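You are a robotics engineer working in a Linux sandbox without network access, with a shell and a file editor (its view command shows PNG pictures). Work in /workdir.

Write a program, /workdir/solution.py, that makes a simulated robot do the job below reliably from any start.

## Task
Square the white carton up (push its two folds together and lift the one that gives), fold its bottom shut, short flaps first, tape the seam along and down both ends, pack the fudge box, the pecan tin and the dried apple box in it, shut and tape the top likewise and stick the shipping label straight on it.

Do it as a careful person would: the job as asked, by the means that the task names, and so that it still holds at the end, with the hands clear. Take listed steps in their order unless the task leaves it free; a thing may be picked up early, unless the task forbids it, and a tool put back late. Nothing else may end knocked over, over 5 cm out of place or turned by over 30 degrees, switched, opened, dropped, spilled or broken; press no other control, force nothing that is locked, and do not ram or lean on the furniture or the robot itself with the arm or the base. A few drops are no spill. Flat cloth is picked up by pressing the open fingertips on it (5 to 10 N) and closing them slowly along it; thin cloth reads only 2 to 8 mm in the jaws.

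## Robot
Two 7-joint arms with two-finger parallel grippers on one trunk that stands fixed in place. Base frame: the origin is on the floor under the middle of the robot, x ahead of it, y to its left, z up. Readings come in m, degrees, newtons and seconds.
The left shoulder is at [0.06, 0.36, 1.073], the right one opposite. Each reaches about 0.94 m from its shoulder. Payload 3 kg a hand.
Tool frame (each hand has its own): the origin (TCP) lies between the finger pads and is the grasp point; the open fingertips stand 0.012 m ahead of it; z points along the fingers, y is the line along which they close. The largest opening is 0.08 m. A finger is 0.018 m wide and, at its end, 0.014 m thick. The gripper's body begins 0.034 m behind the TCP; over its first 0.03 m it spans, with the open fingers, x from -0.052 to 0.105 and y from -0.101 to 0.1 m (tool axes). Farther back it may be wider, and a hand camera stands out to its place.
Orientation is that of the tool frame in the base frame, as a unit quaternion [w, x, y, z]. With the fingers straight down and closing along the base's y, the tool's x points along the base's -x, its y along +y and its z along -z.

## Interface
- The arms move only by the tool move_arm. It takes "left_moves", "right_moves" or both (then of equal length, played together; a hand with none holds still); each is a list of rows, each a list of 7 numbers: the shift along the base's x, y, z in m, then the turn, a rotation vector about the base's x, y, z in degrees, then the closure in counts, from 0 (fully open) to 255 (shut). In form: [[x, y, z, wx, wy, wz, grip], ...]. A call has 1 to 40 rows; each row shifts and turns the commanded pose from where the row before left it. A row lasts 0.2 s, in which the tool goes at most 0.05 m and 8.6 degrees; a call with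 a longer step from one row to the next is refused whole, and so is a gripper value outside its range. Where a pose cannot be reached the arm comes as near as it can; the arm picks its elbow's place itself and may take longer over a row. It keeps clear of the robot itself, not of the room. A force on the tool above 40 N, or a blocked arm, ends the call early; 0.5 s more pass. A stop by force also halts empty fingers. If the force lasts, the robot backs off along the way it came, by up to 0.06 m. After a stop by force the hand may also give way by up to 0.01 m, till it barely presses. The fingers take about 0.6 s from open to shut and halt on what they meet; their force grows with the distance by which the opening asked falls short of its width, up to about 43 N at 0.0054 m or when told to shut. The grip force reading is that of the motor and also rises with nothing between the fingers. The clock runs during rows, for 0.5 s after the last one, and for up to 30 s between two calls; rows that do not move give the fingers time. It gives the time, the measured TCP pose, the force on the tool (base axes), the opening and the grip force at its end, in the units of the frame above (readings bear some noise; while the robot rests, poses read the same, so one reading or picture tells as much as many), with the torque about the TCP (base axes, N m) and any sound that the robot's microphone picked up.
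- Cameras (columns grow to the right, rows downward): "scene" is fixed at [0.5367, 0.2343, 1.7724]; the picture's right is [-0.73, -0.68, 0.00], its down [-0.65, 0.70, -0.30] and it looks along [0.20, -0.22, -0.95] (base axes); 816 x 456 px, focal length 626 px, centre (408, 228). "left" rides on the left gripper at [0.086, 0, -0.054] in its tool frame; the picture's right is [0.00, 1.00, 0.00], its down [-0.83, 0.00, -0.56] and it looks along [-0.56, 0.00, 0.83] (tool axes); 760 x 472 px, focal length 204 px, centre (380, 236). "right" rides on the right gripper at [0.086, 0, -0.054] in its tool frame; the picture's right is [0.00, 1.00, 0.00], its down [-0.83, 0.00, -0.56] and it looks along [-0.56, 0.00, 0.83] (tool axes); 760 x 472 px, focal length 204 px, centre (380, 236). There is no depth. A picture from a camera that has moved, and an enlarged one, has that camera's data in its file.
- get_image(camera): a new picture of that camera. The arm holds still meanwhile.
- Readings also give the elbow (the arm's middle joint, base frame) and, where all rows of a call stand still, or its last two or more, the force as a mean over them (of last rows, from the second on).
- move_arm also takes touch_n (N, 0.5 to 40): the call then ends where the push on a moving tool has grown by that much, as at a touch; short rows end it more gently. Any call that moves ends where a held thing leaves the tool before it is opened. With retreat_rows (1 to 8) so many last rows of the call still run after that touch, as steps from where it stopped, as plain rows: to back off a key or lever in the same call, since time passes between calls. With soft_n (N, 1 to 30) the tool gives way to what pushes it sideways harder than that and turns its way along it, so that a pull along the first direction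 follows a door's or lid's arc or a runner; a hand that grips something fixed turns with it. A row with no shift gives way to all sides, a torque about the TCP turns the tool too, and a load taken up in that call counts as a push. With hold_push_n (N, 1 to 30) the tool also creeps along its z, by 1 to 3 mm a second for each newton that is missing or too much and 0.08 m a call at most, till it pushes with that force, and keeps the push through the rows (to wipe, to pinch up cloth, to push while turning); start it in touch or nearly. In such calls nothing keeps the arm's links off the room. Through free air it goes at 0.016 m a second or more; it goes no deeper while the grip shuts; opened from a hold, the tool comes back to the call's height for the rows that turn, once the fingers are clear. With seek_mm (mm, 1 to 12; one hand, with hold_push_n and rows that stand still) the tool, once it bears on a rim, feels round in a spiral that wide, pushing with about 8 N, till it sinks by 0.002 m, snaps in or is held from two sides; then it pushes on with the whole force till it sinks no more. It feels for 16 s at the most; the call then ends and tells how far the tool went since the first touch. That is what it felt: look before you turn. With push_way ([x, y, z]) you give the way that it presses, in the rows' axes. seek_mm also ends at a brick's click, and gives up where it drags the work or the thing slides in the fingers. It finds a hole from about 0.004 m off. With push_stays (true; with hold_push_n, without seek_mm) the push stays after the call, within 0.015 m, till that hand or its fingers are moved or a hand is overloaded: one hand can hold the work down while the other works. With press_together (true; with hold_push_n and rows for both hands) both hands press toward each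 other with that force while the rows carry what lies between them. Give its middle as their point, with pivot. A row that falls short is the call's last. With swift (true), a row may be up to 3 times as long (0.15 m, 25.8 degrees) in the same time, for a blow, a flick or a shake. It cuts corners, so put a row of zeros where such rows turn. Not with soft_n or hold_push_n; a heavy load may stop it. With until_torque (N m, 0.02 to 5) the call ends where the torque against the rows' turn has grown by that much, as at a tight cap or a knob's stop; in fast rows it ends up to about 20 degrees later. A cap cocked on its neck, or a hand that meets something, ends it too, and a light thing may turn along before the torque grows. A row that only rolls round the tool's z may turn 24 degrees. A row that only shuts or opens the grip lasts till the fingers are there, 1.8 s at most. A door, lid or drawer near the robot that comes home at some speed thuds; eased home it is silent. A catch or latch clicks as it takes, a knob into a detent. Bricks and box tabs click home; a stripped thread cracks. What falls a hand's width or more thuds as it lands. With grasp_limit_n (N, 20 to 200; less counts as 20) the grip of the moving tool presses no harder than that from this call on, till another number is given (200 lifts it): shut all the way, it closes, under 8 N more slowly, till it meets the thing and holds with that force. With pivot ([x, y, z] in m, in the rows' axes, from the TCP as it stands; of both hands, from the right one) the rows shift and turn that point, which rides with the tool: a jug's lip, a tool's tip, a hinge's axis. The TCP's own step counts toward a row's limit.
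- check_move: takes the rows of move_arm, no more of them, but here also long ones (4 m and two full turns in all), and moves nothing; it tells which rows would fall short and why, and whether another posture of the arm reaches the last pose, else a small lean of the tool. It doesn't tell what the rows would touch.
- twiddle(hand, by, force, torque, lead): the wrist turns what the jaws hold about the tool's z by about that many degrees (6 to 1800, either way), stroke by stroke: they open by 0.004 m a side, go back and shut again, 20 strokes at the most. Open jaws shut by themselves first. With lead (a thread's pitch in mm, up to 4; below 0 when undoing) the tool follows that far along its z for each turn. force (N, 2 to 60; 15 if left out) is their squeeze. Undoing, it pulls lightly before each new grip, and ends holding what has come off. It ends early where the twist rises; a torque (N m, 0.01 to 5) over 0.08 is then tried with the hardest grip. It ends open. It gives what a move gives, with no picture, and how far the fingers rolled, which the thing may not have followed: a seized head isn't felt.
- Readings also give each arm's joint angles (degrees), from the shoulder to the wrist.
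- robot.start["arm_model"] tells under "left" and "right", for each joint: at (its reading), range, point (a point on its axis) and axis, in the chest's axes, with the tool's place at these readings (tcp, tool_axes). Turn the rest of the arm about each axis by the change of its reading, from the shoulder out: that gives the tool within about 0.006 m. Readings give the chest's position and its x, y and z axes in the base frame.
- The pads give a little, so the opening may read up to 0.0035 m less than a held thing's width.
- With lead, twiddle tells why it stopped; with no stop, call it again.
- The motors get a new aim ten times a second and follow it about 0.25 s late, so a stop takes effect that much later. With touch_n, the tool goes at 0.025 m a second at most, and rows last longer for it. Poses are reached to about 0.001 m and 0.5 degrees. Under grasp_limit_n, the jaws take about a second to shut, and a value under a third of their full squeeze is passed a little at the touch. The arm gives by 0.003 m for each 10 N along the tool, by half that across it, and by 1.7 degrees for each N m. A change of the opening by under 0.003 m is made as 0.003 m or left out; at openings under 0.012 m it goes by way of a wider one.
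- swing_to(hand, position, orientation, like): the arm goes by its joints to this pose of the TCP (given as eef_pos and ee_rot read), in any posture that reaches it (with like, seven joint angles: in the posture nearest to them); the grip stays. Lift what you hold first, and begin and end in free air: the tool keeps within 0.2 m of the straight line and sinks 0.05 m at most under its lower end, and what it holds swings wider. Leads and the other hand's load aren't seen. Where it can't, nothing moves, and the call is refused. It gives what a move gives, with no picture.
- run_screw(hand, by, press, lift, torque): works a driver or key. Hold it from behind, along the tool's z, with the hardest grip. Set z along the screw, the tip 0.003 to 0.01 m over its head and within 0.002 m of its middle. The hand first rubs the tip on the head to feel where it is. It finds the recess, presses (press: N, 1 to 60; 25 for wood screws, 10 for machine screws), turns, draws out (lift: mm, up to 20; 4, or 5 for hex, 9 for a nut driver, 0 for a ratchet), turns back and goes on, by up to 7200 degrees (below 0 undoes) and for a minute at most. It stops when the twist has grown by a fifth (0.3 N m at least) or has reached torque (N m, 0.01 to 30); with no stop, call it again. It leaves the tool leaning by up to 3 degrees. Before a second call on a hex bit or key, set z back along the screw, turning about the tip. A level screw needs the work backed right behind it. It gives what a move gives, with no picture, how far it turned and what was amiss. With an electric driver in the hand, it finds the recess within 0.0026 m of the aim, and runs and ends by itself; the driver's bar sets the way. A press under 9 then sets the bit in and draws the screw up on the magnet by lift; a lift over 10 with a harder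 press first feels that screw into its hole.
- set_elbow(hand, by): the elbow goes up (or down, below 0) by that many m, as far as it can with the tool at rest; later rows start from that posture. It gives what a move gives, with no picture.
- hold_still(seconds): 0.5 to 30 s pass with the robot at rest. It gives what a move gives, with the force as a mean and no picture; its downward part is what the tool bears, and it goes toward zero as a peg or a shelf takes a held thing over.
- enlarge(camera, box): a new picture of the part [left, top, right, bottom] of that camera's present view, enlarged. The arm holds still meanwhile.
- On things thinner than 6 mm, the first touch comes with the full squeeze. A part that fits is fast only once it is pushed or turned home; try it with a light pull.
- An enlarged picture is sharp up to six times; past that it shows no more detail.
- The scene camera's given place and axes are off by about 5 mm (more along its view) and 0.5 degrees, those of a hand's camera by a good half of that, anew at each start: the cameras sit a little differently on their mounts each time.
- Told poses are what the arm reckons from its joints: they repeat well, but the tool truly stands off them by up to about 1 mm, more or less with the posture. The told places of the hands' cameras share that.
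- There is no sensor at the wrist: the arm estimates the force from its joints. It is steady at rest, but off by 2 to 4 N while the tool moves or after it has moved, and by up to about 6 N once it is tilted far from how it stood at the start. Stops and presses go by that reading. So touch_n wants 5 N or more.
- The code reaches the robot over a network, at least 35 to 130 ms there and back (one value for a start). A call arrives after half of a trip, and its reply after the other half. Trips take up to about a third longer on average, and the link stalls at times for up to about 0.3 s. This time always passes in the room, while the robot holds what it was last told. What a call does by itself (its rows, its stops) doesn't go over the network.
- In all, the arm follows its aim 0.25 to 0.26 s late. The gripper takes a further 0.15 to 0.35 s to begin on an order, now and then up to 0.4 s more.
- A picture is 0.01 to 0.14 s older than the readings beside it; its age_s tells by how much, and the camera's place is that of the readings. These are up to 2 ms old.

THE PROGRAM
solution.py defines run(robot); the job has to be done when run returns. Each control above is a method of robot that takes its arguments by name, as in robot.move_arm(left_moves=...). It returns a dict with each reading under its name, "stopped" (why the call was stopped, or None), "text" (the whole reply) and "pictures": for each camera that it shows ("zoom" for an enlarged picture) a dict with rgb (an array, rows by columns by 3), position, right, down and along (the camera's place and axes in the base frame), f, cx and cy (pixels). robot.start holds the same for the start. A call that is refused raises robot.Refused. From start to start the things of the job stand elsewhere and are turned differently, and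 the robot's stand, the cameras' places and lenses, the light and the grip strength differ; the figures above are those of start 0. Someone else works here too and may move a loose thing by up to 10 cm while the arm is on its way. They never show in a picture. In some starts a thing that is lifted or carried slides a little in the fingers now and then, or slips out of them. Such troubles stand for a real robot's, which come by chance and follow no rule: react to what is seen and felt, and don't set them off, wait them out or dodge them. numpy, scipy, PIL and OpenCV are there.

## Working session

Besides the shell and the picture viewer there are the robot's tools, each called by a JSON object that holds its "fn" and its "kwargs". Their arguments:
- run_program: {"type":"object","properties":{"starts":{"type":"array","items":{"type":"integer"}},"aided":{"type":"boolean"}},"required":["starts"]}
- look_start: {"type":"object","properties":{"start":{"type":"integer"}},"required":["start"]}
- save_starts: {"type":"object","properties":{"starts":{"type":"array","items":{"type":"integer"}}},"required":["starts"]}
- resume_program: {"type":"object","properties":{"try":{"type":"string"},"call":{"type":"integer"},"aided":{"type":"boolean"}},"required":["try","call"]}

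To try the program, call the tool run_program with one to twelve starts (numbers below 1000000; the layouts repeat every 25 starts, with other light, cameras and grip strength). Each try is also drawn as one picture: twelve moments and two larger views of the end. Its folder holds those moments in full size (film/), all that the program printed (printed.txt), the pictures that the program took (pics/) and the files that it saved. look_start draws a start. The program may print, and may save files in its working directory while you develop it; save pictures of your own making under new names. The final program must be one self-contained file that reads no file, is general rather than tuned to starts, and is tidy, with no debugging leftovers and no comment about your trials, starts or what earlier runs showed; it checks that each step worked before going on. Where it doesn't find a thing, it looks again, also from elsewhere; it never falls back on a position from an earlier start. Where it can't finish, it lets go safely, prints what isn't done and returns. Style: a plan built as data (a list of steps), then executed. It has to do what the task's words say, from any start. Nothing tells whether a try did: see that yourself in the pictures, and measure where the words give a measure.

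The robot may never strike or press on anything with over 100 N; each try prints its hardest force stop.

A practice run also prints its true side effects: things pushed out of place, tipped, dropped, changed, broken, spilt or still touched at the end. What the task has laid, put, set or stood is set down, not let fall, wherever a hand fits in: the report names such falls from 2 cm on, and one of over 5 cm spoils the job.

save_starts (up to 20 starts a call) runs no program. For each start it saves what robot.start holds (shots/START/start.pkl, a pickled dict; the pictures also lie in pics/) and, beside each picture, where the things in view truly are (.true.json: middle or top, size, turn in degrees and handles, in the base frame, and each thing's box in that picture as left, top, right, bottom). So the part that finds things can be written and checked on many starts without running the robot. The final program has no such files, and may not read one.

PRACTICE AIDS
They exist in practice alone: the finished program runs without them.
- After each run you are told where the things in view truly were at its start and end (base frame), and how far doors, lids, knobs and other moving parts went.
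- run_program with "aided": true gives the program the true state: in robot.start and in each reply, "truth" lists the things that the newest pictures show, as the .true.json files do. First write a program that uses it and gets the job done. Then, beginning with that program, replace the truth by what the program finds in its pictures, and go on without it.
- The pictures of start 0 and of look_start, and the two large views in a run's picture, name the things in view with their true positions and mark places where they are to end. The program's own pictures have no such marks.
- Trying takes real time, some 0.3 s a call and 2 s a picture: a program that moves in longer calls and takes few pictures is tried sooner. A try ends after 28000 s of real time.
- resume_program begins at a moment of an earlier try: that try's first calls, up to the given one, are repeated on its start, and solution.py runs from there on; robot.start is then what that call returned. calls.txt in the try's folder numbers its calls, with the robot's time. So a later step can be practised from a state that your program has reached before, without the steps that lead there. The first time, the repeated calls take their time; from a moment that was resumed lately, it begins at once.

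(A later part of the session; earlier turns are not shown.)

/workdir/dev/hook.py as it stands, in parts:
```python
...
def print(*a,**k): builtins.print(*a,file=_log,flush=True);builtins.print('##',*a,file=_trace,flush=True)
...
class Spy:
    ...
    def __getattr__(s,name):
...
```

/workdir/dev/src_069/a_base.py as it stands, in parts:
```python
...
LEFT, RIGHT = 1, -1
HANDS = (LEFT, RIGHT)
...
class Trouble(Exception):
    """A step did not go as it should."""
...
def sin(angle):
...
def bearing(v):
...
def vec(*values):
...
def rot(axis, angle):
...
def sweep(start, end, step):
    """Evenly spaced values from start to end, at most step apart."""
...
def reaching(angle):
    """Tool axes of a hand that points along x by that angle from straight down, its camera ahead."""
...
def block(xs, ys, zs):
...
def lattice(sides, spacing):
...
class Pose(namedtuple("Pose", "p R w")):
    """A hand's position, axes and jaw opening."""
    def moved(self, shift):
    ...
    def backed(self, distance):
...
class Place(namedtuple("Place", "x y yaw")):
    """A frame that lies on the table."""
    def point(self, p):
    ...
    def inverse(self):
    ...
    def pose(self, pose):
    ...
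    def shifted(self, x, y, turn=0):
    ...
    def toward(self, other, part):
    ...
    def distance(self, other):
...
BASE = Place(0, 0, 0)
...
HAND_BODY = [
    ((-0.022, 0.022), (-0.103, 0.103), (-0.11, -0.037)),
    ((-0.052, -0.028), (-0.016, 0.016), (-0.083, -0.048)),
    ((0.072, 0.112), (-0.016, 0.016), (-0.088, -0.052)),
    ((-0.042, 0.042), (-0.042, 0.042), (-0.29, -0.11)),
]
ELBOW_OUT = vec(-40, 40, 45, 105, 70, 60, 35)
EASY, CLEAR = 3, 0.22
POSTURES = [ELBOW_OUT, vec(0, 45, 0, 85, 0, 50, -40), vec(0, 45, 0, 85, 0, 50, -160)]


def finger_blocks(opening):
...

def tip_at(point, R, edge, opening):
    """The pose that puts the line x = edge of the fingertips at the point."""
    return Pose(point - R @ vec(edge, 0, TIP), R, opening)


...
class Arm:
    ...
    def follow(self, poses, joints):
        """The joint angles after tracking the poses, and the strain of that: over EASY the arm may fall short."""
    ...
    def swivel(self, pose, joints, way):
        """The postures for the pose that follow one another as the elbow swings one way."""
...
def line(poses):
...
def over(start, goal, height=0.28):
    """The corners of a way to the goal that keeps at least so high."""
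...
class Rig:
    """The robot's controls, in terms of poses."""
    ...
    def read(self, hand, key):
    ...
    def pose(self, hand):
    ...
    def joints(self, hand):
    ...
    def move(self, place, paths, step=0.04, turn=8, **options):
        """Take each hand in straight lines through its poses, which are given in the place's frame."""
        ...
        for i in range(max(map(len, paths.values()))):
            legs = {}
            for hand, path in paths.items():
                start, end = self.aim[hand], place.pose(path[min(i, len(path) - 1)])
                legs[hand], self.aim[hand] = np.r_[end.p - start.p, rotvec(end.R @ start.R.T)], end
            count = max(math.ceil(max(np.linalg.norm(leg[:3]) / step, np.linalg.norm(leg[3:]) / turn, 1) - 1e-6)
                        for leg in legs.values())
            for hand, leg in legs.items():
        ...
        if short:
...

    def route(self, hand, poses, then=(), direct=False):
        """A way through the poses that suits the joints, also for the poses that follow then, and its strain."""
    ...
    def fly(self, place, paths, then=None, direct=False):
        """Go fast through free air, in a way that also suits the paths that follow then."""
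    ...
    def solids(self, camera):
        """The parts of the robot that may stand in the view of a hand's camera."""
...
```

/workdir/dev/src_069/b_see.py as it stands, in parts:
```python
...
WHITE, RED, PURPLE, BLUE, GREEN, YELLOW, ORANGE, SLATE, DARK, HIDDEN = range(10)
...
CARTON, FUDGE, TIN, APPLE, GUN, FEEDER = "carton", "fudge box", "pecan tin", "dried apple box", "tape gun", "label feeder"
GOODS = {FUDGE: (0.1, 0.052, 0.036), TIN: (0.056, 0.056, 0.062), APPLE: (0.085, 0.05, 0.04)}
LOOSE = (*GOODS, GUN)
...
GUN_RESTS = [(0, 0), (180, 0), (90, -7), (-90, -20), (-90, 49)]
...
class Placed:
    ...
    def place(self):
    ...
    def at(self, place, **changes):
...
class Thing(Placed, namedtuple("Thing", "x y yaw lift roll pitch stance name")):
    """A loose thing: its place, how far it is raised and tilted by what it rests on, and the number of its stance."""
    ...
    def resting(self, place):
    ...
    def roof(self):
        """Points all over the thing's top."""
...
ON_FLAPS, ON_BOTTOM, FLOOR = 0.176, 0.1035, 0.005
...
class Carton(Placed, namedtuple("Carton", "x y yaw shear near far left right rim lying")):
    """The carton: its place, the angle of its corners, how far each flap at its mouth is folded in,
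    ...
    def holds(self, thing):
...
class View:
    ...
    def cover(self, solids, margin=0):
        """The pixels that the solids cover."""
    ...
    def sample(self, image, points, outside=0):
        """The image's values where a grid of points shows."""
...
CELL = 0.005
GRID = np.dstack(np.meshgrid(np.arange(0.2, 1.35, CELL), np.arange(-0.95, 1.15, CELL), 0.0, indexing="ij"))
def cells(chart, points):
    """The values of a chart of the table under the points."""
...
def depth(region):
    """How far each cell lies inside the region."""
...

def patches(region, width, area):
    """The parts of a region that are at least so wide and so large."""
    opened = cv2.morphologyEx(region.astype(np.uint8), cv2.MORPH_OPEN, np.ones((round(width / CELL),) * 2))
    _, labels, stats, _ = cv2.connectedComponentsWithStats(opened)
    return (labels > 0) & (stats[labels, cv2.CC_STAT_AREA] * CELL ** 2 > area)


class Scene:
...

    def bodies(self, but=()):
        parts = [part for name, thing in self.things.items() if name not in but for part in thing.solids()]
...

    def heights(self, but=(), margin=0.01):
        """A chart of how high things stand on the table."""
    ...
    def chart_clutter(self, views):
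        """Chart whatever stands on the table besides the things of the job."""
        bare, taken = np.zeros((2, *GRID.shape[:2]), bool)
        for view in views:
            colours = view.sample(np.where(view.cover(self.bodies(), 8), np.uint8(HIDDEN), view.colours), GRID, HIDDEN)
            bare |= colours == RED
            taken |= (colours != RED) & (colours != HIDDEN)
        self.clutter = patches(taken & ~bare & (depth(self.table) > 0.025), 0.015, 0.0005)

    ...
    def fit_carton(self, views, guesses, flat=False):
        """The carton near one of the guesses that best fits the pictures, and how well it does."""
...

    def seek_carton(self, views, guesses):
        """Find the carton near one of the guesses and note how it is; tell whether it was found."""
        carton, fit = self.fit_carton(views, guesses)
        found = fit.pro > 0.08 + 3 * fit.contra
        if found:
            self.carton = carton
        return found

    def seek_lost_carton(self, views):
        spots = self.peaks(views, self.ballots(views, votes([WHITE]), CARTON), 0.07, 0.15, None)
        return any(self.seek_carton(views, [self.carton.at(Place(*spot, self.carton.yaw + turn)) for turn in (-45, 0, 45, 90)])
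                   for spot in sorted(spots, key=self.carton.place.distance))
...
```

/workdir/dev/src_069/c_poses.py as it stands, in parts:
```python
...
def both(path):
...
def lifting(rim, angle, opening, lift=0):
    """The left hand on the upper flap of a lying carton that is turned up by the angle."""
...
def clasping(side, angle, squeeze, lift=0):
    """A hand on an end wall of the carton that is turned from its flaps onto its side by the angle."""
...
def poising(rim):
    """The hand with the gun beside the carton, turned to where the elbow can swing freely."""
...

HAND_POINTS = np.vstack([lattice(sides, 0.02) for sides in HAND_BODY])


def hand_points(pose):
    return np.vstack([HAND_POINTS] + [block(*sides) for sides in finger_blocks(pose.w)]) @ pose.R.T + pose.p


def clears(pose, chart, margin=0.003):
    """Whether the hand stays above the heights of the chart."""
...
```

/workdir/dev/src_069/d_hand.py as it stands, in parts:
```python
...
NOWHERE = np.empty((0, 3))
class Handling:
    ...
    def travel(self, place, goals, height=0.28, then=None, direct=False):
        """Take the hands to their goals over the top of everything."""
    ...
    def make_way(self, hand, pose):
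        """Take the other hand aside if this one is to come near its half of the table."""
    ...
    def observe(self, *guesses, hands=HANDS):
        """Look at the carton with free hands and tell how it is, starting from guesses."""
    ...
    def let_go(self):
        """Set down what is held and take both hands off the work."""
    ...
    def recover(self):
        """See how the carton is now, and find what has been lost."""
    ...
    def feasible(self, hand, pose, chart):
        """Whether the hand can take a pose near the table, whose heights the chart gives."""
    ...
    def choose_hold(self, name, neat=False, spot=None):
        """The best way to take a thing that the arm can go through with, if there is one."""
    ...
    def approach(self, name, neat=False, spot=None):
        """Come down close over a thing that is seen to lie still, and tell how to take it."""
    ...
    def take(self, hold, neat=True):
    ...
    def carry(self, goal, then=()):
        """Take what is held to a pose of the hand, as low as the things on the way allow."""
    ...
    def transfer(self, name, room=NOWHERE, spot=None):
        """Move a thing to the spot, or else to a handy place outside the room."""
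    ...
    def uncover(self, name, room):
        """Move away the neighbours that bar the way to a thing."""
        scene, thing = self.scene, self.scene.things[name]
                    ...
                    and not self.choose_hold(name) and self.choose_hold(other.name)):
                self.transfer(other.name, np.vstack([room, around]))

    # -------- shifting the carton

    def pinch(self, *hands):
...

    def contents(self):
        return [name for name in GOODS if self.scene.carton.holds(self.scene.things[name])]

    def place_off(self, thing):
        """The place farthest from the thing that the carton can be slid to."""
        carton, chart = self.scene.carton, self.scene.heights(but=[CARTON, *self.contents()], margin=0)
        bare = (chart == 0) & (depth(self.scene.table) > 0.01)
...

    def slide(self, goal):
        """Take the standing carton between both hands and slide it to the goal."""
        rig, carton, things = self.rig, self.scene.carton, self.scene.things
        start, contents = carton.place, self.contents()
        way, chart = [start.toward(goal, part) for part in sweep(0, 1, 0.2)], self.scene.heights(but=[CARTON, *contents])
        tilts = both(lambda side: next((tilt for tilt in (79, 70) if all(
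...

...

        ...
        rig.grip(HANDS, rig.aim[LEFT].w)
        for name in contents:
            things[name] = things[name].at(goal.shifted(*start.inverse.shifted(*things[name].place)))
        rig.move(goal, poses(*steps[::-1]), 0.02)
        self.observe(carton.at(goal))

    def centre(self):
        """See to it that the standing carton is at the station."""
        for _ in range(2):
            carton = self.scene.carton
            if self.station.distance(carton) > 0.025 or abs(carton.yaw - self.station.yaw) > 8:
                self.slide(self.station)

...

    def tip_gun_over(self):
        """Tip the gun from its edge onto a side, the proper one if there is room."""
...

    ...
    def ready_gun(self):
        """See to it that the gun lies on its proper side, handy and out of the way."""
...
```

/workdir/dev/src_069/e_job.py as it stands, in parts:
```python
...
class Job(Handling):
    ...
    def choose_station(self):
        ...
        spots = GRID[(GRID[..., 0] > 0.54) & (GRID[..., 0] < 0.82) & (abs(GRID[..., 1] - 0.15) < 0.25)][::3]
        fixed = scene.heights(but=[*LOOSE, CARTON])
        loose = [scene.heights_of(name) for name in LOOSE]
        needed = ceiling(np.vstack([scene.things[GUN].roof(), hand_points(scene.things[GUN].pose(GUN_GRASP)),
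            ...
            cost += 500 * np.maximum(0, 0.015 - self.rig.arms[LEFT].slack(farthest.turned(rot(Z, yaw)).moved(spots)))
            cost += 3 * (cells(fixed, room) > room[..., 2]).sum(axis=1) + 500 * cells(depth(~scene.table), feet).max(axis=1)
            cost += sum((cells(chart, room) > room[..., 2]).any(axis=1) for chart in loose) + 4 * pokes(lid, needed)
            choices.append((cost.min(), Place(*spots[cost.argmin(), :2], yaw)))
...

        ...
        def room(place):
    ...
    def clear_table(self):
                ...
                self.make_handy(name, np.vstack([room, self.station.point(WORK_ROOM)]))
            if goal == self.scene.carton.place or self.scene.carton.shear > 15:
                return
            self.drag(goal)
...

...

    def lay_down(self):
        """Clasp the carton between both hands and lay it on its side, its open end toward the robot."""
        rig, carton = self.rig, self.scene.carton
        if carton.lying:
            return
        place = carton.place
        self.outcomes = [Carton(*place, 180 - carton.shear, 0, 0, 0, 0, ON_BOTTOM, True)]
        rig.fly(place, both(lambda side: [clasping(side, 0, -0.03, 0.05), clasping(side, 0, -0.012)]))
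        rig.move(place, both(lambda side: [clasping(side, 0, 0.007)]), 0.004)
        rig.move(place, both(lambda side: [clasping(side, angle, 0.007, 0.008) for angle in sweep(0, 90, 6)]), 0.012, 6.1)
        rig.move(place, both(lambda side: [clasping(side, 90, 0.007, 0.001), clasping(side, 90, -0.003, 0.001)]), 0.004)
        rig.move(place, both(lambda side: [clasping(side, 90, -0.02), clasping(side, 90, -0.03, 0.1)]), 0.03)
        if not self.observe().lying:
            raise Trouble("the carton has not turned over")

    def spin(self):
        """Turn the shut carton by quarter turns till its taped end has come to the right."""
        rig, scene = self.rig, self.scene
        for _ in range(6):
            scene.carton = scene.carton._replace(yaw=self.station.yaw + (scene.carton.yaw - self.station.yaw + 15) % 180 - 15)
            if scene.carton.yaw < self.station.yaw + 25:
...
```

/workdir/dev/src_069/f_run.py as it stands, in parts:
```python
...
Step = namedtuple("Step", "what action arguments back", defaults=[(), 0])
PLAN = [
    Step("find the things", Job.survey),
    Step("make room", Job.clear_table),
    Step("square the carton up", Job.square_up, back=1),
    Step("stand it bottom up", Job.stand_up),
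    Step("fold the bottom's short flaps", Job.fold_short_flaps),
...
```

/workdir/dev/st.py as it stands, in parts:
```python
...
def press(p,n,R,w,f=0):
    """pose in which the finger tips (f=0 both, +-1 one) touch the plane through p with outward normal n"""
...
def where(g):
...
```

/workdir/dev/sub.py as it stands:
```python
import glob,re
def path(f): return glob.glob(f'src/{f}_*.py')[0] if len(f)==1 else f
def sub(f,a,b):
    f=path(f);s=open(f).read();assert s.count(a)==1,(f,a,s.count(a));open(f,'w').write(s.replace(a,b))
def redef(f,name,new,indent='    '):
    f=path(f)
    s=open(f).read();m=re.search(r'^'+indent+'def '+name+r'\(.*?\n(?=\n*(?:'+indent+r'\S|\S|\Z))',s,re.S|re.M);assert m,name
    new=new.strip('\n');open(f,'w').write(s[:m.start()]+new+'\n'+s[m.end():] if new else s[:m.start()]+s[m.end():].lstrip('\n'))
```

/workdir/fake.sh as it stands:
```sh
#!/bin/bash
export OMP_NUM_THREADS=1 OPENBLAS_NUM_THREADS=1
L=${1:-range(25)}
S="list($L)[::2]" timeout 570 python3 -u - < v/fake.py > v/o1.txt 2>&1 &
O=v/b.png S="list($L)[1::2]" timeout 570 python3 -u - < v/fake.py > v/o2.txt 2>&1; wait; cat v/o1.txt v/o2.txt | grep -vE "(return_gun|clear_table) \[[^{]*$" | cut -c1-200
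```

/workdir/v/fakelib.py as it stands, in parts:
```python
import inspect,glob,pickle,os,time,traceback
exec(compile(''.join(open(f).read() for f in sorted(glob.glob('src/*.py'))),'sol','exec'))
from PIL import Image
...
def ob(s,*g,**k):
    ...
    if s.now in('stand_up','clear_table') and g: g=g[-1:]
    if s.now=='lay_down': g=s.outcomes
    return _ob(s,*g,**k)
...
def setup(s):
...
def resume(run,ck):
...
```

```bash
cd /workdir && cat > /tmp/x.py <<'E'
exec(open('v/fakelib.py').read())
def window(job,place,rim):
    rig=job.rig;arm=rig.arms[LEFT];q0=rig.joints(LEFT);start=rig.aim[LEFT]
    ready=place.pose(lifting(rim,0,.05))
    path=[place.toward(job.station, angle / 90).pose(lifting(rim, angle, 0, 0.004 + 0.004 * sin(2 * angle))) for angle in sweep(0, 90, 5)]
    P=line([start,*over(start,ready.backed(.05),.24),*path])
    Q=arm.swivel(start,q0,-1)[:8][::-1]+[q0]+arm.swivel(start,q0,1)[:4]
    return ''.join('#' if s>9 else str(int(s)) for s in(arm.follow(P,q)[1] for q in Q))
for r in('69_148','69_132','69_136','69_146','69_139'):
    job,f,sc=resume(r,'10');c=sc.carton;print(r,np.array(job.station))
    for d in((0,0,5),(0,0,0),(0,0,-5),(0,0,-10),(0,.03,0),(.02,0,0)):
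        print('  ',d,window(job,job.station.shifted(*d),c.rim))
E
python3 - < /tmp/x.py
```

```text
69_148 [0.695 0.09  5.   ]
   (0, 0, 5) #############
   (0, 0, 0) 2221111######
   (0, 0, -5) 1100000######
   (0, 0, -10) 00000000#####
   (0, 0.03, 0) 2111000######
   (0.02, 0, 0) 2211111######
69_132 [0.64  0.175 5.   ]
   (0, 0, 5) 2222111111#2#
   (0, 0, 0) 211000000012#
   (0, 0, -5) 100000000000#
   (0, 0, -10) 000000000000#
   (0, 0.03, 0) 110000000111#
   (0.02, 0, 0) 21100000000##
69_136 [0.69 0.08 0.  ]
   (0, 0, 5) 2222111######
   (0, 0, 0) 21100000#####
   (0, 0, -5) 00000000#####
   (0, 0, -10) 000000000#322
   (0, 0.03, 0) 10000000#####
   (0.02, 0, 0) 21100000#####
69_146 [ 0.66   0.125 -5.   ]
   (0, 0, 5) 100000000####
   (0, 0, 0) 000000000####
   (0, 0, -5) 000000000#422
   (0, 0, -10) 000000000##88
   (0, 0.03, 0) 000000000#222
   (0.02, 0, 0) 000000000####
69_139 [0.63  0.095 0.   ]
   (0, 0, 5) #222222111###
   (0, 0, 0) 22211000000##
   (0, 0, -5) 21000000000##
   (0, 0, -10) 100000000000#
   (0, 0.03, 0) 22100000000##
   (0.02, 0, 0) 22211000000##
```

```bash
cd /workdir && cat > /tmp/x.py <<'E'
exec(open('dev/sub.py').read())
redef('b','patches','''
def patches(region, width, area):
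    """The parts of a region that are at least so wide and so large, with their holes filled."""
    opened = cv2.morphologyEx(region.astype(np.uint8), cv2.MORPH_OPEN, np.ones((round(width / CELL),) * 2))
    outlines = cv2.findContours(opened, cv2.RETR_EXTERNAL, cv2.CHAIN_APPROX_SIMPLE)[-2]
    return cv2.drawContours(0 * opened, [part for part in outlines if cv2.contourArea(part) * CELL ** 2 > area], -1, 1, cv2.FILLED) > 0
''',indent='')
sub('b',"0.015, 0.0005)","0.015, 0.0003)")
sub('b','''        bare, taken = np.zeros((2, *GRID.shape[:2]), bool)
        for view in views:
            colours = view.sample(np.where(view.cover(self.bodies(), 8), np.uint8(HIDDEN), view.colours), GRID, HIDDEN)''','''        bare, taken = np.zeros((2, *GRID.shape[:2]), bool)
        known = [np.vstack(thing.solids()) for thing in (self.carton, *self.things.values())]
        for view in views:
            colours = view.sample(np.where(view.cover(known, 8), np.uint8(HIDDEN), view.colours), GRID, HIDDEN)''')
redef('b','seek_carton','''
    def seek_carton(self, views, guesses):
        """Find the carton near one of the guesses and note how it is, with what is in it; tell whether it was found."""
        carton, fit = self.fit_carton(views, guesses)
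        found = fit.pro > 0.08 + 3 * fit.contra
        if found:
            for thing in map(self.things.get, self.contents()):
                self.things[thing.name] = thing.at(carton.place.shifted(*self.carton.place.inverse.shifted(*thing.place)))
            self.carton = carton
        return found
''')
sub('b','''    def bodies(self, but=()):''','''    def contents(self):
        return [name for name in GOODS if self.carton.holds(self.things[name])]

    def bodies(self, but=()):''')
redef('d','contents','')
sub('d',"but=[CARTON, *self.contents()], margin=0","but=[CARTON, *self.scene.contents()], margin=0")
sub('d','''        rig, carton, things = self.rig, self.scene.carton, self.scene.things
        start, contents = carton.place, self.contents()
        way, chart = [start.toward(goal, part) for part in sweep(0, 1, 0.2)], self.scene.heights(but=[CARTON, *contents])''','''        rig, carton, start = self.rig, self.scene.carton, self.scene.carton.place
        way, chart = [start.toward(goal, part) for part in sweep(0, 1, 0.2)], self.scene.heights(but=[CARTON, *self.scene.contents()])''')
sub('d','''        for name in contents:
            things[name] = things[name].at(goal.shifted(*start.inverse.shifted(*things[name].place)))
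''','')
sub('e','''            if goal == self.scene.carton.place or self.scene.carton.shear > 15:
                return''','''            carton = self.scene.carton
            if (goal.distance(carton) < 0.01 and abs(goal.yaw - carton.yaw) < 4) or carton.shear > 15:
                return''')
redef('e','lay_down','''
    def lay_down(self):
        """Clasp the carton between both hands and lay it on its side, its open end toward the left shoulder."""
        rig, scene = self.rig, self.scene
        if scene.carton.lying:
            return
        ready, chart = both(lambda side: clasping(side, 0, -0.012)), scene.heights(but=[CARTON], margin=0.025)
        if not all(clears(scene.carton.place.pose(pose), chart) for pose in ready.values()):
            self.slide(self.station)
        place, goal = scene.carton.place, self.station._replace(yaw=min(self.station.yaw, -2))
        self.outcomes = [Carton(*goal, 180 - scene.carton.shear, 0, 0, 0, 0, ON_BOTTOM, True)]
        rig.fly(place, both(lambda side: [clasping(side, 0, -0.02, 0.05), ready[side]]))
        rig.move(place, both(lambda side: [clasping(side, 0, 0.007)]), 0.004)
        rig.move(BASE, both(lambda side: [place.toward(goal, angle / 90).pose(clasping(side, angle, 0.007, 0.008))
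                                          for angle in sweep(0, 90, 6)]), 0.014, 6.5)
        rig.move(goal, both(lambda side: [clasping(side, 90, 0.007, 0.001), clasping(side, 90, -0.003, 0.001)]), 0.004)
        rig.move(goal, both(lambda side: [clasping(side, 90, -0.02), clasping(side, 90, -0.03, 0.1)]), 0.03)
        if not self.observe().lying:
            raise Trouble("the carton has not turned over")
''')
sub('e',"fixed = scene.heights(but=[*LOOSE, CARTON])\n","fixed = scene.heights(but=[*LOOSE, CARTON], margin=0.02)\n")
sub('a','''            count = max(math.ceil(max(np.linalg.norm(leg[:3]) / step, np.linalg.norm(leg[3:]) / turn, 1) - 1e-6)
                        for leg in legs.values())''','''                sinking = -legs[hand][2] * (hand_points(end)[:, 2].min() < AMONG_THINGS)
                needs += np.linalg.norm(legs[hand][:3]) / step, np.linalg.norm(legs[hand][3:]) / turn, sinking / GENTLE_STEP
            count = math.ceil(max(needs) - 1e-6)''')
sub('a',"            legs = {}\n","            legs, needs = {}, [1]\n")
sub('a',"EASY, CLEAR = 3, 0.22\n","EASY, CLEAR = 3, 0.22\nAMONG_THINGS, GENTLE_STEP = 0.07, 0.012\n")
sub('c','''HAND_POINTS = np.vstack([lattice(sides, 0.02) for sides in HAND_BODY])


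def hand_points(pose):
    return np.vstack([HAND_POINTS] + [block(*sides) for sides in finger_blocks(pose.w)]) @ pose.R.T + pose.p


''','')
sub('a',''']
ELBOW_OUT =''',''']
HAND_POINTS = np.vstack([lattice(sides, 0.02) for sides in HAND_BODY])
ELBOW_OUT =''')
sub('a','''def tip_at(''','''def hand_points(pose):
    return np.vstack([HAND_POINTS] + [block(*sides) for sides in finger_blocks(pose.w)]) @ pose.R.T + pose.p


def tip_at(''')
E
python3 - < /tmp/x.py; cat > /tmp/x.py <<'E'
exec(open('v/fakelib.py').read())
for st in range(5):
    t=Thing(0,0,0,0,0,0,st,GUN);print(st,[np.round([p.min(0),p.max(0)],3).T.tolist() for p in t.solids()])
E
python3 - < /tmp/x.py
```

```text
0 [[[-0.183, -0.056], [-0.037, -0.015], [0.012, 0.046]], [[-0.047, 0.059], [-0.052, 0.052], [0.0, 0.058]], [[0.1, 0.124], [-0.071, -0.048], [0.0, 0.058]]]
1 [[[-0.183, -0.056], [0.015, 0.037], [0.012, 0.046]], [[-0.047, 0.059], [-0.052, 0.052], [0.0, 0.058]], [[0.1, 0.124], [0.048, 0.071], [0.0, 0.058]]]
2 [[[-0.18, -0.051], [-0.017, 0.017], [0.0, 0.037]], [[-0.047, 0.059], [-0.029, 0.029], [0.006, 0.112]], [[0.107, 0.13], [-0.029, 0.029], [0.001, 0.025]]]
3 [[[-0.184, -0.058], [-0.017, 0.017], [0.001, 0.065]], [[-0.047, 0.059], [-0.029, 0.029], [0.0, 0.104]], [[0.073, 0.097], [-0.029, 0.029], [0.133, 0.156]]]
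4 [[[-0.109, -0.009], [-0.017, 0.017], [0.109, 0.22]], [[-0.048, 0.056], [-0.029, 0.029], [0.0, 0.106]], [[0.107, 0.13], [-0.029, 0.029], [0.0, 0.024]]]
```

```bash
cd /workdir && cat > /tmp/x.py <<'E'
exec(open('dev/sub.py').read())
redef('d','tip_gun_over','''
    def shove_gun(self, choices):
        """Each choice is where the gun would come to lie and the strokes that take it there. Make one that leaves it room."""
        rig, scene = self.rig, self.scene
        chart, whole = scene.heights(but=[GUN], margin=0.005), scene.heights(margin=0)
        leeway = np.minimum(depth((chart == 0) & scene.table), 0.01)
        for _, strokes in sorted(choices, key=lambda choice: -cells(leeway, choice[0]).sum()):
            for stroke, hand in product(strokes, HANDS):
                if (clears(stroke[0], whole) and all(self.feasible(hand, pose, chart) for pose in stroke)
                        and rig.route(hand, over(rig.aim[hand], stroke[0]), stroke)[1] < EASY):
                    self.make_way(hand, stroke[0])
                    self.travel(BASE, {hand: stroke[0].moved(0.04 * Z)}, then={hand: stroke})
                    self.lost.add(GUN)
                    rig.move(BASE, {hand: stroke}, 0.007)
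                    self.recover()
                    return
        raise Trouble("the tape gun can't be got at")

    def tip_gun_over(self):
        """Tip the gun from its edge onto a side, the proper one if there is room."""
        gun = self.scene.things[GUN]
        body, proper = np.vstack(gun.resting(BASE).solids()), sin(GUN_RESTS[gun.stance][0])
        self.shove_gun([(gun.place.point(body @ rot(X, 90 * side) + 0.04 * side * Y),
                         [[gun.pose(Pose(vec(0, side * y, 0.095), rot(Z, turn) @ reaching(tilt), 0)) for y in (-0.06, 0.03)]
                          for tilt in (20, 40, 60) for turn in range(0, 360, 30)]) for side in (proper, -proper)])

    def draw_gun_out(self):
        """Press on the gun's roll and slide it toward the robot."""
        gun = self.scene.things[GUN]
        place = Place(gun.x, gun.y, bearing(gun[:2] - self.rig.arms[LEFT].shoulder[:2]))
        presses = [place.pose(tip_at(vec(-0.02, 0, gun.lift + 0.047), reaching(tilt), 0, 0.02)) for tilt in (0, 7, 14, 21)]
        shifts = [rot(Z, place.yaw + turn) @ vec(-0.11, 0, 0) for turn in sorted(range(-80, 81, 20), key=abs)]
        self.shove_gun([(gun.roof() + shift, [[press.moved(0.03 * Z), press, press.moved(shift)] for press in presses]) for shift in shifts])
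''')
sub('d','''                self.transfer(other.name, np.vstack([room, around]))
''','''                self.transfer(other.name, np.vstack([room, around]))
        if name == GUN and not self.choose_hold(name):
            self.draw_gun_out()
''')
sub('d','"""Move away the neighbours that bar the way to a thing."""','"""If a thing can\'t be taken, part it from its neighbours."""')
E
python3 - < /tmp/x.py; cat > /tmp/x.py <<'E'
exec(open('v/fakelib.py').read())
_mv=Rig.move
def mv(s,place,paths,*a,**k):
    _mv(s,place,paths,*a,**k)
    if inspect.stack()[1].function=='shove_gun': print([(h,[p.p for p in P],P[0].R[:,2],s.joints(h).round()) for h,P in paths.items()])
Rig.move=mv
job,f,sc=resume('69_146','18_462');t=time.time();job.uncover(GUN,NOWHERE);print(f.notes,time.time()-t)
job,f,sc=resume('69_139','20_527');t=time.time();job.tip_gun_over();print(f.notes,time.time()-t)
job,f,sc=resume('69_146','18_398');t=time.time();job.tip_gun_over();print(f.notes,time.time()-t)
E
python3 - < /tmp/x.py
```

```text
[(1, [array([0.898, 0.298, 0.091]), array([0.898, 0.298, 0.061]), array([0.797, 0.343, 0.061])], array([ 0.241, -0.018, -0.97 ]), array([ -35.,   62.,   45.,   87.,  -60.,   41., -152.]))]
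{} 0.5895876884460449
[(1, [array([0.71 , 0.344, 0.095]), array([0.723, 0.255, 0.095])], array([-0.313, -0.807, -0.5  ]), array([-33.,  67.,  43.,  74.,  14.,  76.,  60.]))]
{'hitl': [0.146, array([0.819, 0.312, 0.12 ]), 'shove_gun:12<tip_gun_over:4'], 'swr': [40.0, '[-39 4 45 131 73 67 51]', 'go_home:8<observe:3<search:4<recover:8<shove_gun:13<tip_gun_over:4']} 0.19407391548156738
[(1, [array([0.829, 0.55 , 0.079]), array([0.864, 0.627, 0.109])], array([ 0.491,  0.289, -0.822]), array([ -42.,   68.,   37.,   65.,  -71.,   31., -157.]))]
{} 0.49266743659973145
```

```bash
cd /workdir && cat > /tmp/y.py <<'E'
exec(open('dev/sub.py').read())
redef('d','tip_gun_over','''
    def tip_gun_over(self):
        """Tip the gun from its edge onto a side, the proper one if there is room."""
        gun = self.scene.things[GUN]
        parts, proper = gun.resting(BASE).solids(), sin(GUN_RESTS[gun.stance][0])
        marks = [middle for middle in (part.mean(axis=0) for part in parts) if middle[2] > 0.1] + [0.095 * Z]
        self.shove_gun([(gun.place.point(np.vstack(parts) @ rot(X, 90 * side) + 0.04 * side * Y),
                         [[gun.place.pose(Pose(mark + side * y * Y, rot(Z, turn) @ reaching(tilt), 0)) for y in (-0.06, 0.75 * mark[2] - 0.04)]
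                          for mark, tilt, turn in product(marks, (20, 40, 60, 80), range(0, 360, 30))]) for side in (proper, -proper)])
''')
E
python3 - < /tmp/y.py; echo "job,f,sc=resume('69_139','20_549');t=time.time();job.tip_gun_over();print(f.notes,time.time()-t)" >> /tmp/x.py; python3 - < /tmp/x.py; (./fake.sh | grep -v "^   t " | awk '/station/{st=$1;print;next}{print st,$0}' | cut -c1-200)
```

```text
[(1, [array([0.898, 0.298, 0.091]), array([0.898, 0.298, 0.061]), array([0.797, 0.343, 0.061])], array([ 0.241, -0.018, -0.97 ]), array([ -35.,   62.,   45.,   87.,  -60.,   41., -152.]))]
{} 0.598456621170044
[(1, [array([0.786, 0.234, 0.165]), array([0.764, 0.376, 0.165])], array([ 0.124,  0.319, -0.94 ]), array([-32.,  45.,  44.,  92., -58.,  60., -77.]))]
{'hitl': [0.069, array([0.743, 0.279, 0.207]), 'shove_gun:12<tip_gun_over:5'], 'swr': [40.0, '[-39 4 45 131 73 67 51]', 'go_home:8<observe:3<search:4<recover:8<shove_gun:13<tip_gun_over:5']} 0.5284876823425293
[(1, [array([0.83 , 0.552, 0.095]), array([0.868, 0.634, 0.095])], array([ 0.341,  0.031, -0.94 ]), array([ -41.,   79.,   49.,   47.,  -52.,   50., -180.]))]
{} 0.5200843811035156
[(1, [array([0.781, 0.143, 0.165]), array([0.786, 0.286, 0.165])], array([ 0.181,  0.29 , -0.94 ]), array([-24.,  49.,  44.,  86., -60.,  62., -81.]))]
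{'hitl': [0.07, array([0.73 , 0.191, 0.207]), 'shove_gun:12<tip_gun_over:5']} 0.5520715713500977
0 station [0.675 0.125 0.   ] D 0.783
0    19 spin ['fudge', 'pecan', 'dried'] 
2 station [ 0.62  0.18 -5.  ] D 0.778
2    19 spin ['fudge', 'pecan', 'dried'] 
4 station [0.67 0.13 0.  ] D 0.782
4    19 spin ['fudge', 'pecan', 'dried'] 
6 station [0.66  0.185 0.   ] D 0.811
6    19 spin ['fudge', 'pecan', 'dried'] 
8 station [0.67 0.13 0.  ] D 0.782
8    19 spin ['fudge', 'pecan', 'dried'] 
10 station [0.675 0.125 0.   ] D 0.783
10    19 spin ['fudge', 'pecan', 'dried'] 
12 station [ 0.665  0.06  -5.   ] D 0.736
12    19 spin ['fudge', 'pecan', 'dried'] 
14 station [0.625 0.1   0.   ] D 0.729
14    19 spin ['fudge', 'pecan', 'dried'] 
16 station [0.65  0.165 0.   ] D 0.79
16    19 spin ['fudge', 'pecan', 'dried'] 
18 station [0.66  0.185 5.   ] D 0.811
18    19 spin ['fudge', 'pecan', 'dried'] 
20 station [ 0.6    0.365 -5.   ] D 0.904
20    19 spin ['fudge', 'pecan', 'dried'] 
22 station [ 0.625  0.205 -5.   ] D 0.799
22    19 spin ['fudge', 'pecan', 'dried'] 
24 station [0.66 0.14 0.  ] D 0.781
24    19 spin ['fudge', 'pecan', 'dried'] 
1 station [0.695 0.15  5.   ] D 0.814
1    5 fold_long_flaps  {'missr': [0.01, '[11 51 11 85 90 77 117] 0.100', 'fold_long_flaps:22']}
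1    19 spin ['fudge', 'pecan', 'dried'] 
3 station [0.63  0.125 0.   ] D 0.748
3    19 spin ['fudge', 'pecan', 'dried'] 
5 station [0.67  0.115 0.   ] D 0.773
5    19 spin ['fudge', 'pecan', 'dried'] 
7 station [0.645 0.185 5.   ] D 0.8
7    19 spin ['fudge', 'pecan', 'dried'] 
9 station [0.67 0.13 0.  ] D 0.782
9    19 spin ['fudge', 'pecan', 'dried'] 
11 station [0.69 0.11 0.  ] D 0.786
11    19 spin ['fudge', 'pecan', 'dried'] 
13 station [0.68 0.18 0.  ] D 0.822
13    19 spin ['fudge', 'pecan', 'dried'] 
15 station [0.67  0.145 0.   ] D 0.792
15    19 spin ['fudge', 'pecan', 'dried'] 
17 station [0.595 0.22  0.   ] D 0.789
17    19 spin ['fudge', 'pecan', 'dried'] 
19 station [0.67 0.13 0.  ] D 0.782
19    19 spin ['fudge', 'pecan', 'dried'] 
21 station [ 0.64  0.13 -5.  ] D 0.759
21    19 spin ['fudge', 'pecan', 'dried'] 
23 station [ 0.65   0.105 -5.   ] D 0.751
23    19 spin ['fudge', 'pecan', 'dried'] 
```

```bash
cd /workdir && cat > /tmp/y.py <<'E'
exec(open('dev/sub.py').read())
sub('e',"fixed = scene.heights(but=[*LOOSE, CARTON], margin=0.02)\n","fixed, fringe = (scene.heights([*LOOSE, CARTON], margin) for margin in (0.01, 0.025))\n")
sub('e','''            cost += 3 * (cells(fixed, room) > room[..., 2]).sum(axis=1) + 500 * cells(depth(~scene.table), feet).max(axis=1)
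''','''            cost += 500 * cells(depth(~scene.table), feet).max(axis=1)
            cost += (3 * (cells(fixed, room) > room[..., 2]) + 0.15 * (cells(fringe, room) > room[..., 2])).sum(axis=1)
''')
E
python3 - < /tmp/y.py; cat > /tmp/x.py <<'E'
exec(open('v/fakelib.py').read())
new={s:setup(s)[0].station for s in range(25)}
exec(open('v/fakelib.py').read().replace("'src/*.py'","'dev/src_069/*.py'"))
for s in range(25):
    o=setup(s)[0].station
    if tuple(o)!=tuple(new[s]): print(s,np.array(o),np.array(new[s]))
E
python3 - < /tmp/x.py; cat fake.sh
```

```text
2 [0.615 0.17  0.   ] [0.6  0.17 0.  ]
3 [0.64 0.13 0.  ] [0.625 0.13  0.   ]
8 [0.67 0.13 0.  ] [0.665 0.135 0.   ]
9 [0.67 0.13 0.  ] [0.665 0.135 0.   ]
10 [0.68  0.105 5.   ] [0.675 0.125 0.   ]
14 [0.63  0.095 0.   ] [0.625 0.1   0.   ]
15 [0.67 0.13 0.  ] [0.67  0.145 0.   ]
21 [ 0.655  0.13  -5.   ] [ 0.64  0.13 -5.  ]
23 [0.675 0.095 0.   ] [ 0.65   0.105 -5.   ]
24 [0.66 0.14 0.  ] [0.655 0.145 0.   ]
#!/bin/bash
export OMP_NUM_THREADS=1 OPENBLAS_NUM_THREADS=1
L=${1:-range(25)}
S="list($L)[::2]" timeout 570 python3 -u - < v/fake.py > v/o1.txt 2>&1 &
O=v/b.png S="list($L)[1::2]" timeout 570 python3 -u - < v/fake.py > v/o2.txt 2>&1; wait; cat v/o1.txt v/o2.txt | grep -vE "(return_gun|clear_table) \[[^{]*$" | cut -c1-200
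```

```bash
cd /workdir && sed -i 's/(return_gun|clear_table)/(return_gun|clear_table|spin)/' fake.sh && cp dev/extra.py dev/extra_old.py; cat > dev/extra.py <<'E'

# ================================================================ recovery drill: the jaws are opened on the way
import inspect,random
def drill(job):
    rig=job.rig;spy=rig.robot;job.ready_gun();job.centre()
    job.take(job.approach(GUN,neat=True));c=job.scene.carton;real=Spy.__getattr__(spy,'move_arm')
    def move_arm(**k):
        rows=k['left_moves']
        if len(rows)<8: return real(**k)
        n=random.randint(3,min(16,len(rows)-1));rows=(rows+[[0]*6+[0]]*3)[:n+2];rows=rows[:n-1]+[r[:6]+[40] for r in rows[n-1:]]
        print('   DROP in row',n,'of',len(k['left_moves']));return {**real(left_moves=rows),'stopped':'drill'}
    spy.move_arm=move_arm
    try: job.carry(c.place.pose(poising(c.rim)))
    except Trouble: pass
    finally: del spy.move_arm
    job.let_go()
def after(job):
    if job.lost: job.recover()
    job.ready_gun()
PLAN[:]=PLAN[:6]+[Step('drill',drill),Step('after',after)]*9+PLAN[-1:]
ATTEMPTS=3
E
./fake.sh '[2,3,10,15,21,23]' | grep -v "^   t "; python3 mk.py extra truth=0 tol=15 fmax=32 cap=950 zoom=0; cat brief.sh
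```

```text
2 station [0.6  0.17 0.  ] D 0.757
10 station [0.675 0.125 0.   ] D 0.783
21 station [ 0.64  0.13 -5.  ] D 0.759
3 station [0.625 0.13  0.   ] D 0.748
15 station [0.67  0.145 0.   ] D 0.792
23 station [ 0.65   0.105 -5.   ] D 0.751
#!/bin/bash
# brief.sh [run]: troubles only
n=${1:-$(ls runs | tail -1 | cut -d_ -f1)}
for d in $(ls -d runs/${n}_* | sort -V); do echo "== $d $(tail -1 $d/log.txt)"; awk '/^[0-9]+ /{h=$0;next} /^(end|Not done|Could not|The carton)/||/TROUBLE.*was stopped/{next} /^    (see|carton)/&&!/BAD|MISS|MOVED|LOST/{next} {if(h)print h;h="";print}' $d/log.txt | cut -c1-${W:-210}; done; date +%T
```

{"fn": "run_program", "kwargs": {"starts": [1001,1002,1003,1006,1010,1012,1014,1015,1017,1020,1021,1023], "aided": true}}

```text
start 1001: the program ran to its end; ended at 656 s after 279 calls; force stops 1, the hardest at 46 N; side effects: none; picture: runs/071_start1001/film.png
truly, at the start (base frame, m): fudge box middle [0.624, -0.191, 0.758], turned -142.0 degrees; white carton inside top [0.709, 0.248, 0.818], turned -92.0 degrees; pecan tin middle [0.819, -0.344, 0.771], turned 78.0 degrees; dried apple box middle [0.624, -0.34, 0.76], turned -170.0 degrees; shipping label middle [0.768, -0.2, 0.815], turned -109.0 degrees; white carton left bottom flap middle [0.67, 0.285, 0.748], turned to 0.0 degrees (shut 90.0, open 0.0); white carton front bottom flap middle [0.665, 0.25, 0.742], turned to 0.0 degrees (shut 90.0, open 0.0); label feeder middle [0.792, -0.208, 0.777], turned -109.0 degrees; white carton back bottom flap middle [0.66, 0.1, 0.751], turned to 0.0 degrees (shut 90.0, open 0.0); white carton left wall middle [0.755, 0.282, 0.748], turned to 2.0 degrees (shut 90.0, open 0.0); white carton right bottom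 flap middle [0.663, 0.065, 0.744], turned to -0.0 degrees (shut 90.0, open 0.0); white carton back wall middle [0.749, 0.097, 0.751], turned to 178.0 degrees (shut 90.0, open 0.0); white carton left top flap middle [0.84, 0.279, 0.748], turned to 0.0 degrees (shut 90.0, open 0.0); white carton right wall middle [0.748, 0.062, 0.744], turned to 2.0 degrees (shut 90.0, open 0.0); white carton front top flap middle [0.842, 0.244, 0.742], turned to 0.0 degrees (shut 90.0, open 0.0)
truly, at the end (base frame, m): white carton middle [0.597, 0.149, 0.866], turned -86.0 degrees; fudge box middle [0.624, -0.191, 0.758], turned -142.0 degrees; white carton inside top [0.674, 0.154, 0.911], turned -86.0 degrees; pecan tin middle [0.819, -0.344, 0.771], turned 78.0 degrees; dried apple box middle [0.624, -0.34, 0.76], turned -170.0 degrees; shipping label middle [0.768, -0.2, 0.815], turned -109.0 degrees; white carton right bottom flap middle [0.681, 0.077, 0.914], turned to 88.6 degrees (shut 90.0, open 0.0); white carton right wall middle [0.682, 0.039, 0.866], turned to 87.4 degrees (shut 90.0, open 0.0); white carton front bottom flap middle [0.624, 0.15, 0.945], turned to 43.8 degrees (shut 90.0, open 0.0); blue tape gun middle [0.785, 0.532, 0.768], turned -80.0 degrees; white carton back bottom flap middle [0.725, 0.151, 0.945], turned to 43.0 degrees (shut 90.0, open 0.0); white carton right top flap middle [0.682, 0.039, 0.782], turned to 0.1 degrees (shut 90.0, open 0.0); label feeder middle [0.792, -0.208, 0.777], turned -109.0 degrees; white carton back wall middle [0.751, 0.153, 0.866], turned to 92.6 degrees (shut 90.0, open 0.0); white carton left bottom flap middle [0.667, 0.224, 0.914], turned to 88.6 degrees (shut 90.0, open 0.0); white carton front top flap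 middle [0.598, 0.149, 0.778], turned to 0.6 degrees (shut 90.0, open 0.0)
truly, parts that move: white carton left bottom flap turns from 90 (shut) to 0 (open) degrees: 0 at the start, 0 to 107.3 on the way, 88.6 at the end; white carton front bottom flap turns from 90 (shut) to 0 (open) degrees: 0 at the start, -3.9 to 87.9 on the way, 43.8 at the end; white carton back bottom flap turns from 90 (shut) to 0 (open) degrees: 0 at the start, -2.4 to 87.9 on the way, 43 at the end; white carton left wall turns from 90 (shut) to 0 (open) degrees: 2 at the start, 2 to 93.8 on the way, 87.4 at the end; white carton right bottom flap turns from 90 (shut) to 0 (open) degrees: -0 at the start, -0 to 106.9 on the way, 88.6 at the end; white carton back wall turns from 90 (shut) to 0 (open) degrees: 178 at the start, 86.2 to 178 on the way, 92.6 at the end; white carton left top flap turns from 90 (shut) to 0 (open) degrees: 0 at the start, -0.1 to 0 on the way, -0.1 at the end; white carton right wall turns from 90 (shut) to 0 (open) degrees: 2 at the start, 2 to 87.4 on the way, 87.4 at the end

start 1002: the program ran to its end; ended at 415 s after 201 calls; force stops 0; side effects: none; picture: runs/071_start1002/film.png
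truly, at the start (base frame, m): fudge box middle [0.629, -0.02, 0.758], turned -164.0 degrees; white carton inside top [0.524, 0.365, 0.818], turned -68.0 degrees; pecan tin middle [0.693, -0.165, 0.771], turned 56.0 degrees; dried apple box middle [0.901, -0.071, 0.76], turned 11.0 degrees; shipping label middle [0.82, 0.047, 0.815], turned -64.0 degrees; white carton left bottom flap middle [0.473, 0.383, 0.748], turned to 0.0 degrees (shut 90.0, open 0.0); white carton front bottom flap middle [0.483, 0.349, 0.742], turned to 0.0 degrees (shut 90.0, open 0.0); white carton left wall middle [0.552, 0.415, 0.748], turned to 2.0 degrees (shut 90.0, open 0.0); white carton back bottom flap middle [0.539, 0.21, 0.751], turned to 0.0 degrees (shut 90.0, open 0.0); white carton right bottom flap middle [0.556, 0.179, 0.744], turned to -0.0 degrees (shut 90.0, open 0.0); white carton back wall middle [0.621, 0.243, 0.751], turned to 178.0 degrees (shut 90.0, open 0.0); white carton left top flap middle [0.63, 0.447, 0.748], turned to 0.0 degrees (shut 90.0, open 0.0); white carton front top flap middle [0.647, 0.416, 0.742], turned to 0.0 degrees (shut 90.0, open 0.0); white carton right wall middle [0.635, 0.211, 0.744], turned to 2.0 degrees (shut 90.0, open 0.0); white carton back top flap middle [0.704, 0.277, 0.751], turned to 0.0 degrees (shut 90.0, open 0.0); label feeder middle [0.844, 0.058, 0.777], turned -64.0 degrees
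truly, at the end (base frame, m): white carton middle [0.539, 0.194, 0.866], turned -90.0 degrees; fudge box middle [0.66, -0.288, 0.758], turned -164.0 degrees; white carton inside top [0.616, 0.194, 0.911], turned -90.0 degrees; pecan tin middle [0.693, -0.165, 0.771], turned 56.0 degrees; dried apple box middle [0.844, -0.17, 0.76], turned 15.0 degrees; shipping label middle [0.82, 0.047, 0.815], turned -64.0 degrees; white carton right bottom flap middle [0.617, 0.117, 0.914], turned to 88.6 degrees (shut 90.0, open 0.0); white carton right wall middle [0.616, 0.079, 0.866], turned to 87.4 degrees (shut 90.0, open 0.0); white carton back bottom flap middle [0.667, 0.187, 0.945], turned to 43.4 degrees (shut 90.0, open 0.0); white carton front bottom flap middle [0.566, 0.194, 0.945], turned to 44.2 degrees (shut 90.0, open 0.0)
truly, parts that move: white carton left bottom flap turns from 90 (shut) to 0 (open) degrees: 0 at the start, 0 to 105.7 on the way, 88.6 at the end; white carton front bottom flap turns from 90 (shut) to 0 (open) degrees: 0 at the start, -3.7 to 88.7 on the way, 44.2 at the end; white carton left wall turns from 90 (shut) to 0 (open) degrees: 2 at the start, 2 to 95.7 on the way, 87.4 at the end; white carton back bottom flap turns from 90 (shut) to 0 (open) degrees: 0 at the start, -1.9 to 88.5 on the way, 43.4 at the end; white carton right bottom flap turns from 90 (shut) to 0 (open) degrees: -0 at the start, -0 to 107.1 on the way, 88.6 at the end; white carton back wall turns from 90 (shut) to 0 (open) degrees: 178 at the start, 84.3 to 178 on the way, 92.6 at the end; white carton left top flap turns from 90 (shut) to 0 (open) degrees: 0 at the start, -0.1 to 0 on the way, -0.1 at the end; white carton front top flap turns from 90 (shut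) to 0 (open) degrees: 0 at the start, 0 to 1.7 on the way, 1 at the end

start 1003: the program ran to its end; ended at 365 s after 214 calls; force stops 0; side effects: gift gun on the floor; picture: runs/071_start1003/film.png
truly, at the start (base frame, m): fudge box middle [0.703, -0.184, 0.758], turned -90.0 degrees; white carton inside top [0.608, 0.314, 0.818], turned -81.0 degrees; pecan tin middle [0.62, -0.035, 0.771], turned -77.0 degrees; dried apple box middle [0.596, -0.154, 0.76], turned 66.0 degrees; shipping label middle [0.79, -0.132, 0.815], turned -90.0 degrees; white carton left bottom flap middle [0.563, 0.342, 0.748], turned to 0.0 degrees (shut 90.0, open 0.0); white carton front bottom flap middle [0.565, 0.307, 0.742], turned to 0.0 degrees (shut 90.0, open 0.0); white carton left wall middle [0.647, 0.355, 0.748], turned to 2.0 degrees (shut 90.0, open 0.0); white carton back bottom flap middle [0.587, 0.159, 0.751], turned to 0.0 degrees (shut 90.0, open 0.0); white carton left top flap middle [0.731, 0.368, 0.748], turned to 0.0 degrees (shut 90.0, open 0.0); white carton back wall middle [0.675, 0.172, 0.751], turned to 178.0 degrees (shut 90.0, open 0.0); white carton front top flap middle [0.74, 0.333, 0.742], turned to 0.0 degrees (shut 90.0, open 0.0); white carton right bottom flap middle [0.596, 0.125, 0.744], turned to -0.0 degrees (shut 90.0, open 0.0); label feeder middle [0.816, -0.132, 0.777], turned -90.0 degrees; white carton back top flap middle [0.763, 0.185, 0.751], turned to 0.0 degrees (shut 90.0, open 0.0)
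truly, at the end (base frame, m): white carton middle [0.55, 0.045, 0.866], turned -83.0 degrees; fudge box middle [0.639, -0.41, 0.758], turned -60.0 degrees; white carton inside top [0.627, 0.054, 0.911], turned -83.0 degrees; pecan tin middle [0.602, -0.27, 0.771], turned -77.0 degrees; dried apple box middle [0.72, -0.331, 0.76], turned 54.0 degrees; shipping label middle [0.79, -0.132, 0.815], turned -90.0 degrees; white carton front bottom flap middle [0.576, 0.048, 0.945], turned to 43.1 degrees (shut 90.0, open 0.0); white carton right bottom flap middle [0.637, -0.022, 0.914], turned to 88.5 degrees (shut 90.0, open 0.0); white carton back bottom flap middle [0.678, 0.054, 0.945], turned to 43.3 degrees (shut 90.0, open 0.0); white carton right wall middle [0.641, -0.06, 0.866], turned to 87.5 degrees (shut 90.0, open 0.0); white carton left bottom flap middle [0.616, 0.124, 0.914], turned to 88.5 degrees (shut 90.0, open 0.0); white carton back wall middle [0.704, 0.057, 0.866], turned to 92.5 degrees (shut 90.0, open 0.0); white carton left wall middle [0.614, 0.162, 0.866], turned to 87.5 degrees (shut 90.0, open 0.0)
truly, parts that move: white carton left bottom flap turns from 90 (shut) to 0 (open) degrees: 0 at the start, 0 to 108.4 on the way, 88.5 at the end; white carton front bottom flap turns from 90 (shut) to 0 (open) degrees: 0 at the start, -1.7 to 89.1 on the way, 43.1 at the end; white carton left wall turns from 90 (shut) to 0 (open) degrees: 2 at the start, 2 to 93.3 on the way, 87.5 at the end; white carton back bottom flap turns from 90 (shut) to 0 (open) degrees: 0 at the start, -2.2 to 88.9 on the way, 43.3 at the end; white carton left top flap turns from 90 (shut) to 0 (open) degrees: 0 at the start, -0.2 to 0 on the way, -0.2 at the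 end; white carton back wall turns from 90 (shut) to 0 (open) degrees: 178 at the start, 86.7 to 178 on the way, 92.5 at the end; white carton front top flap turns from 90 (shut) to 0 (open) degrees: 0 at the start, 0 to 1.7 on the way, 1.5 at the end; white carton right bottom flap turns from 90 (shut) to 0 (open) degrees: -0 at the start, -0 to 107.3 on the way, 88.5 at the end

start 1006: the program ran to its end; ended at 515 s after 241 calls; force stops 3, the hardest at 49 N; side effects: none; picture: runs/071_start1006/film.png
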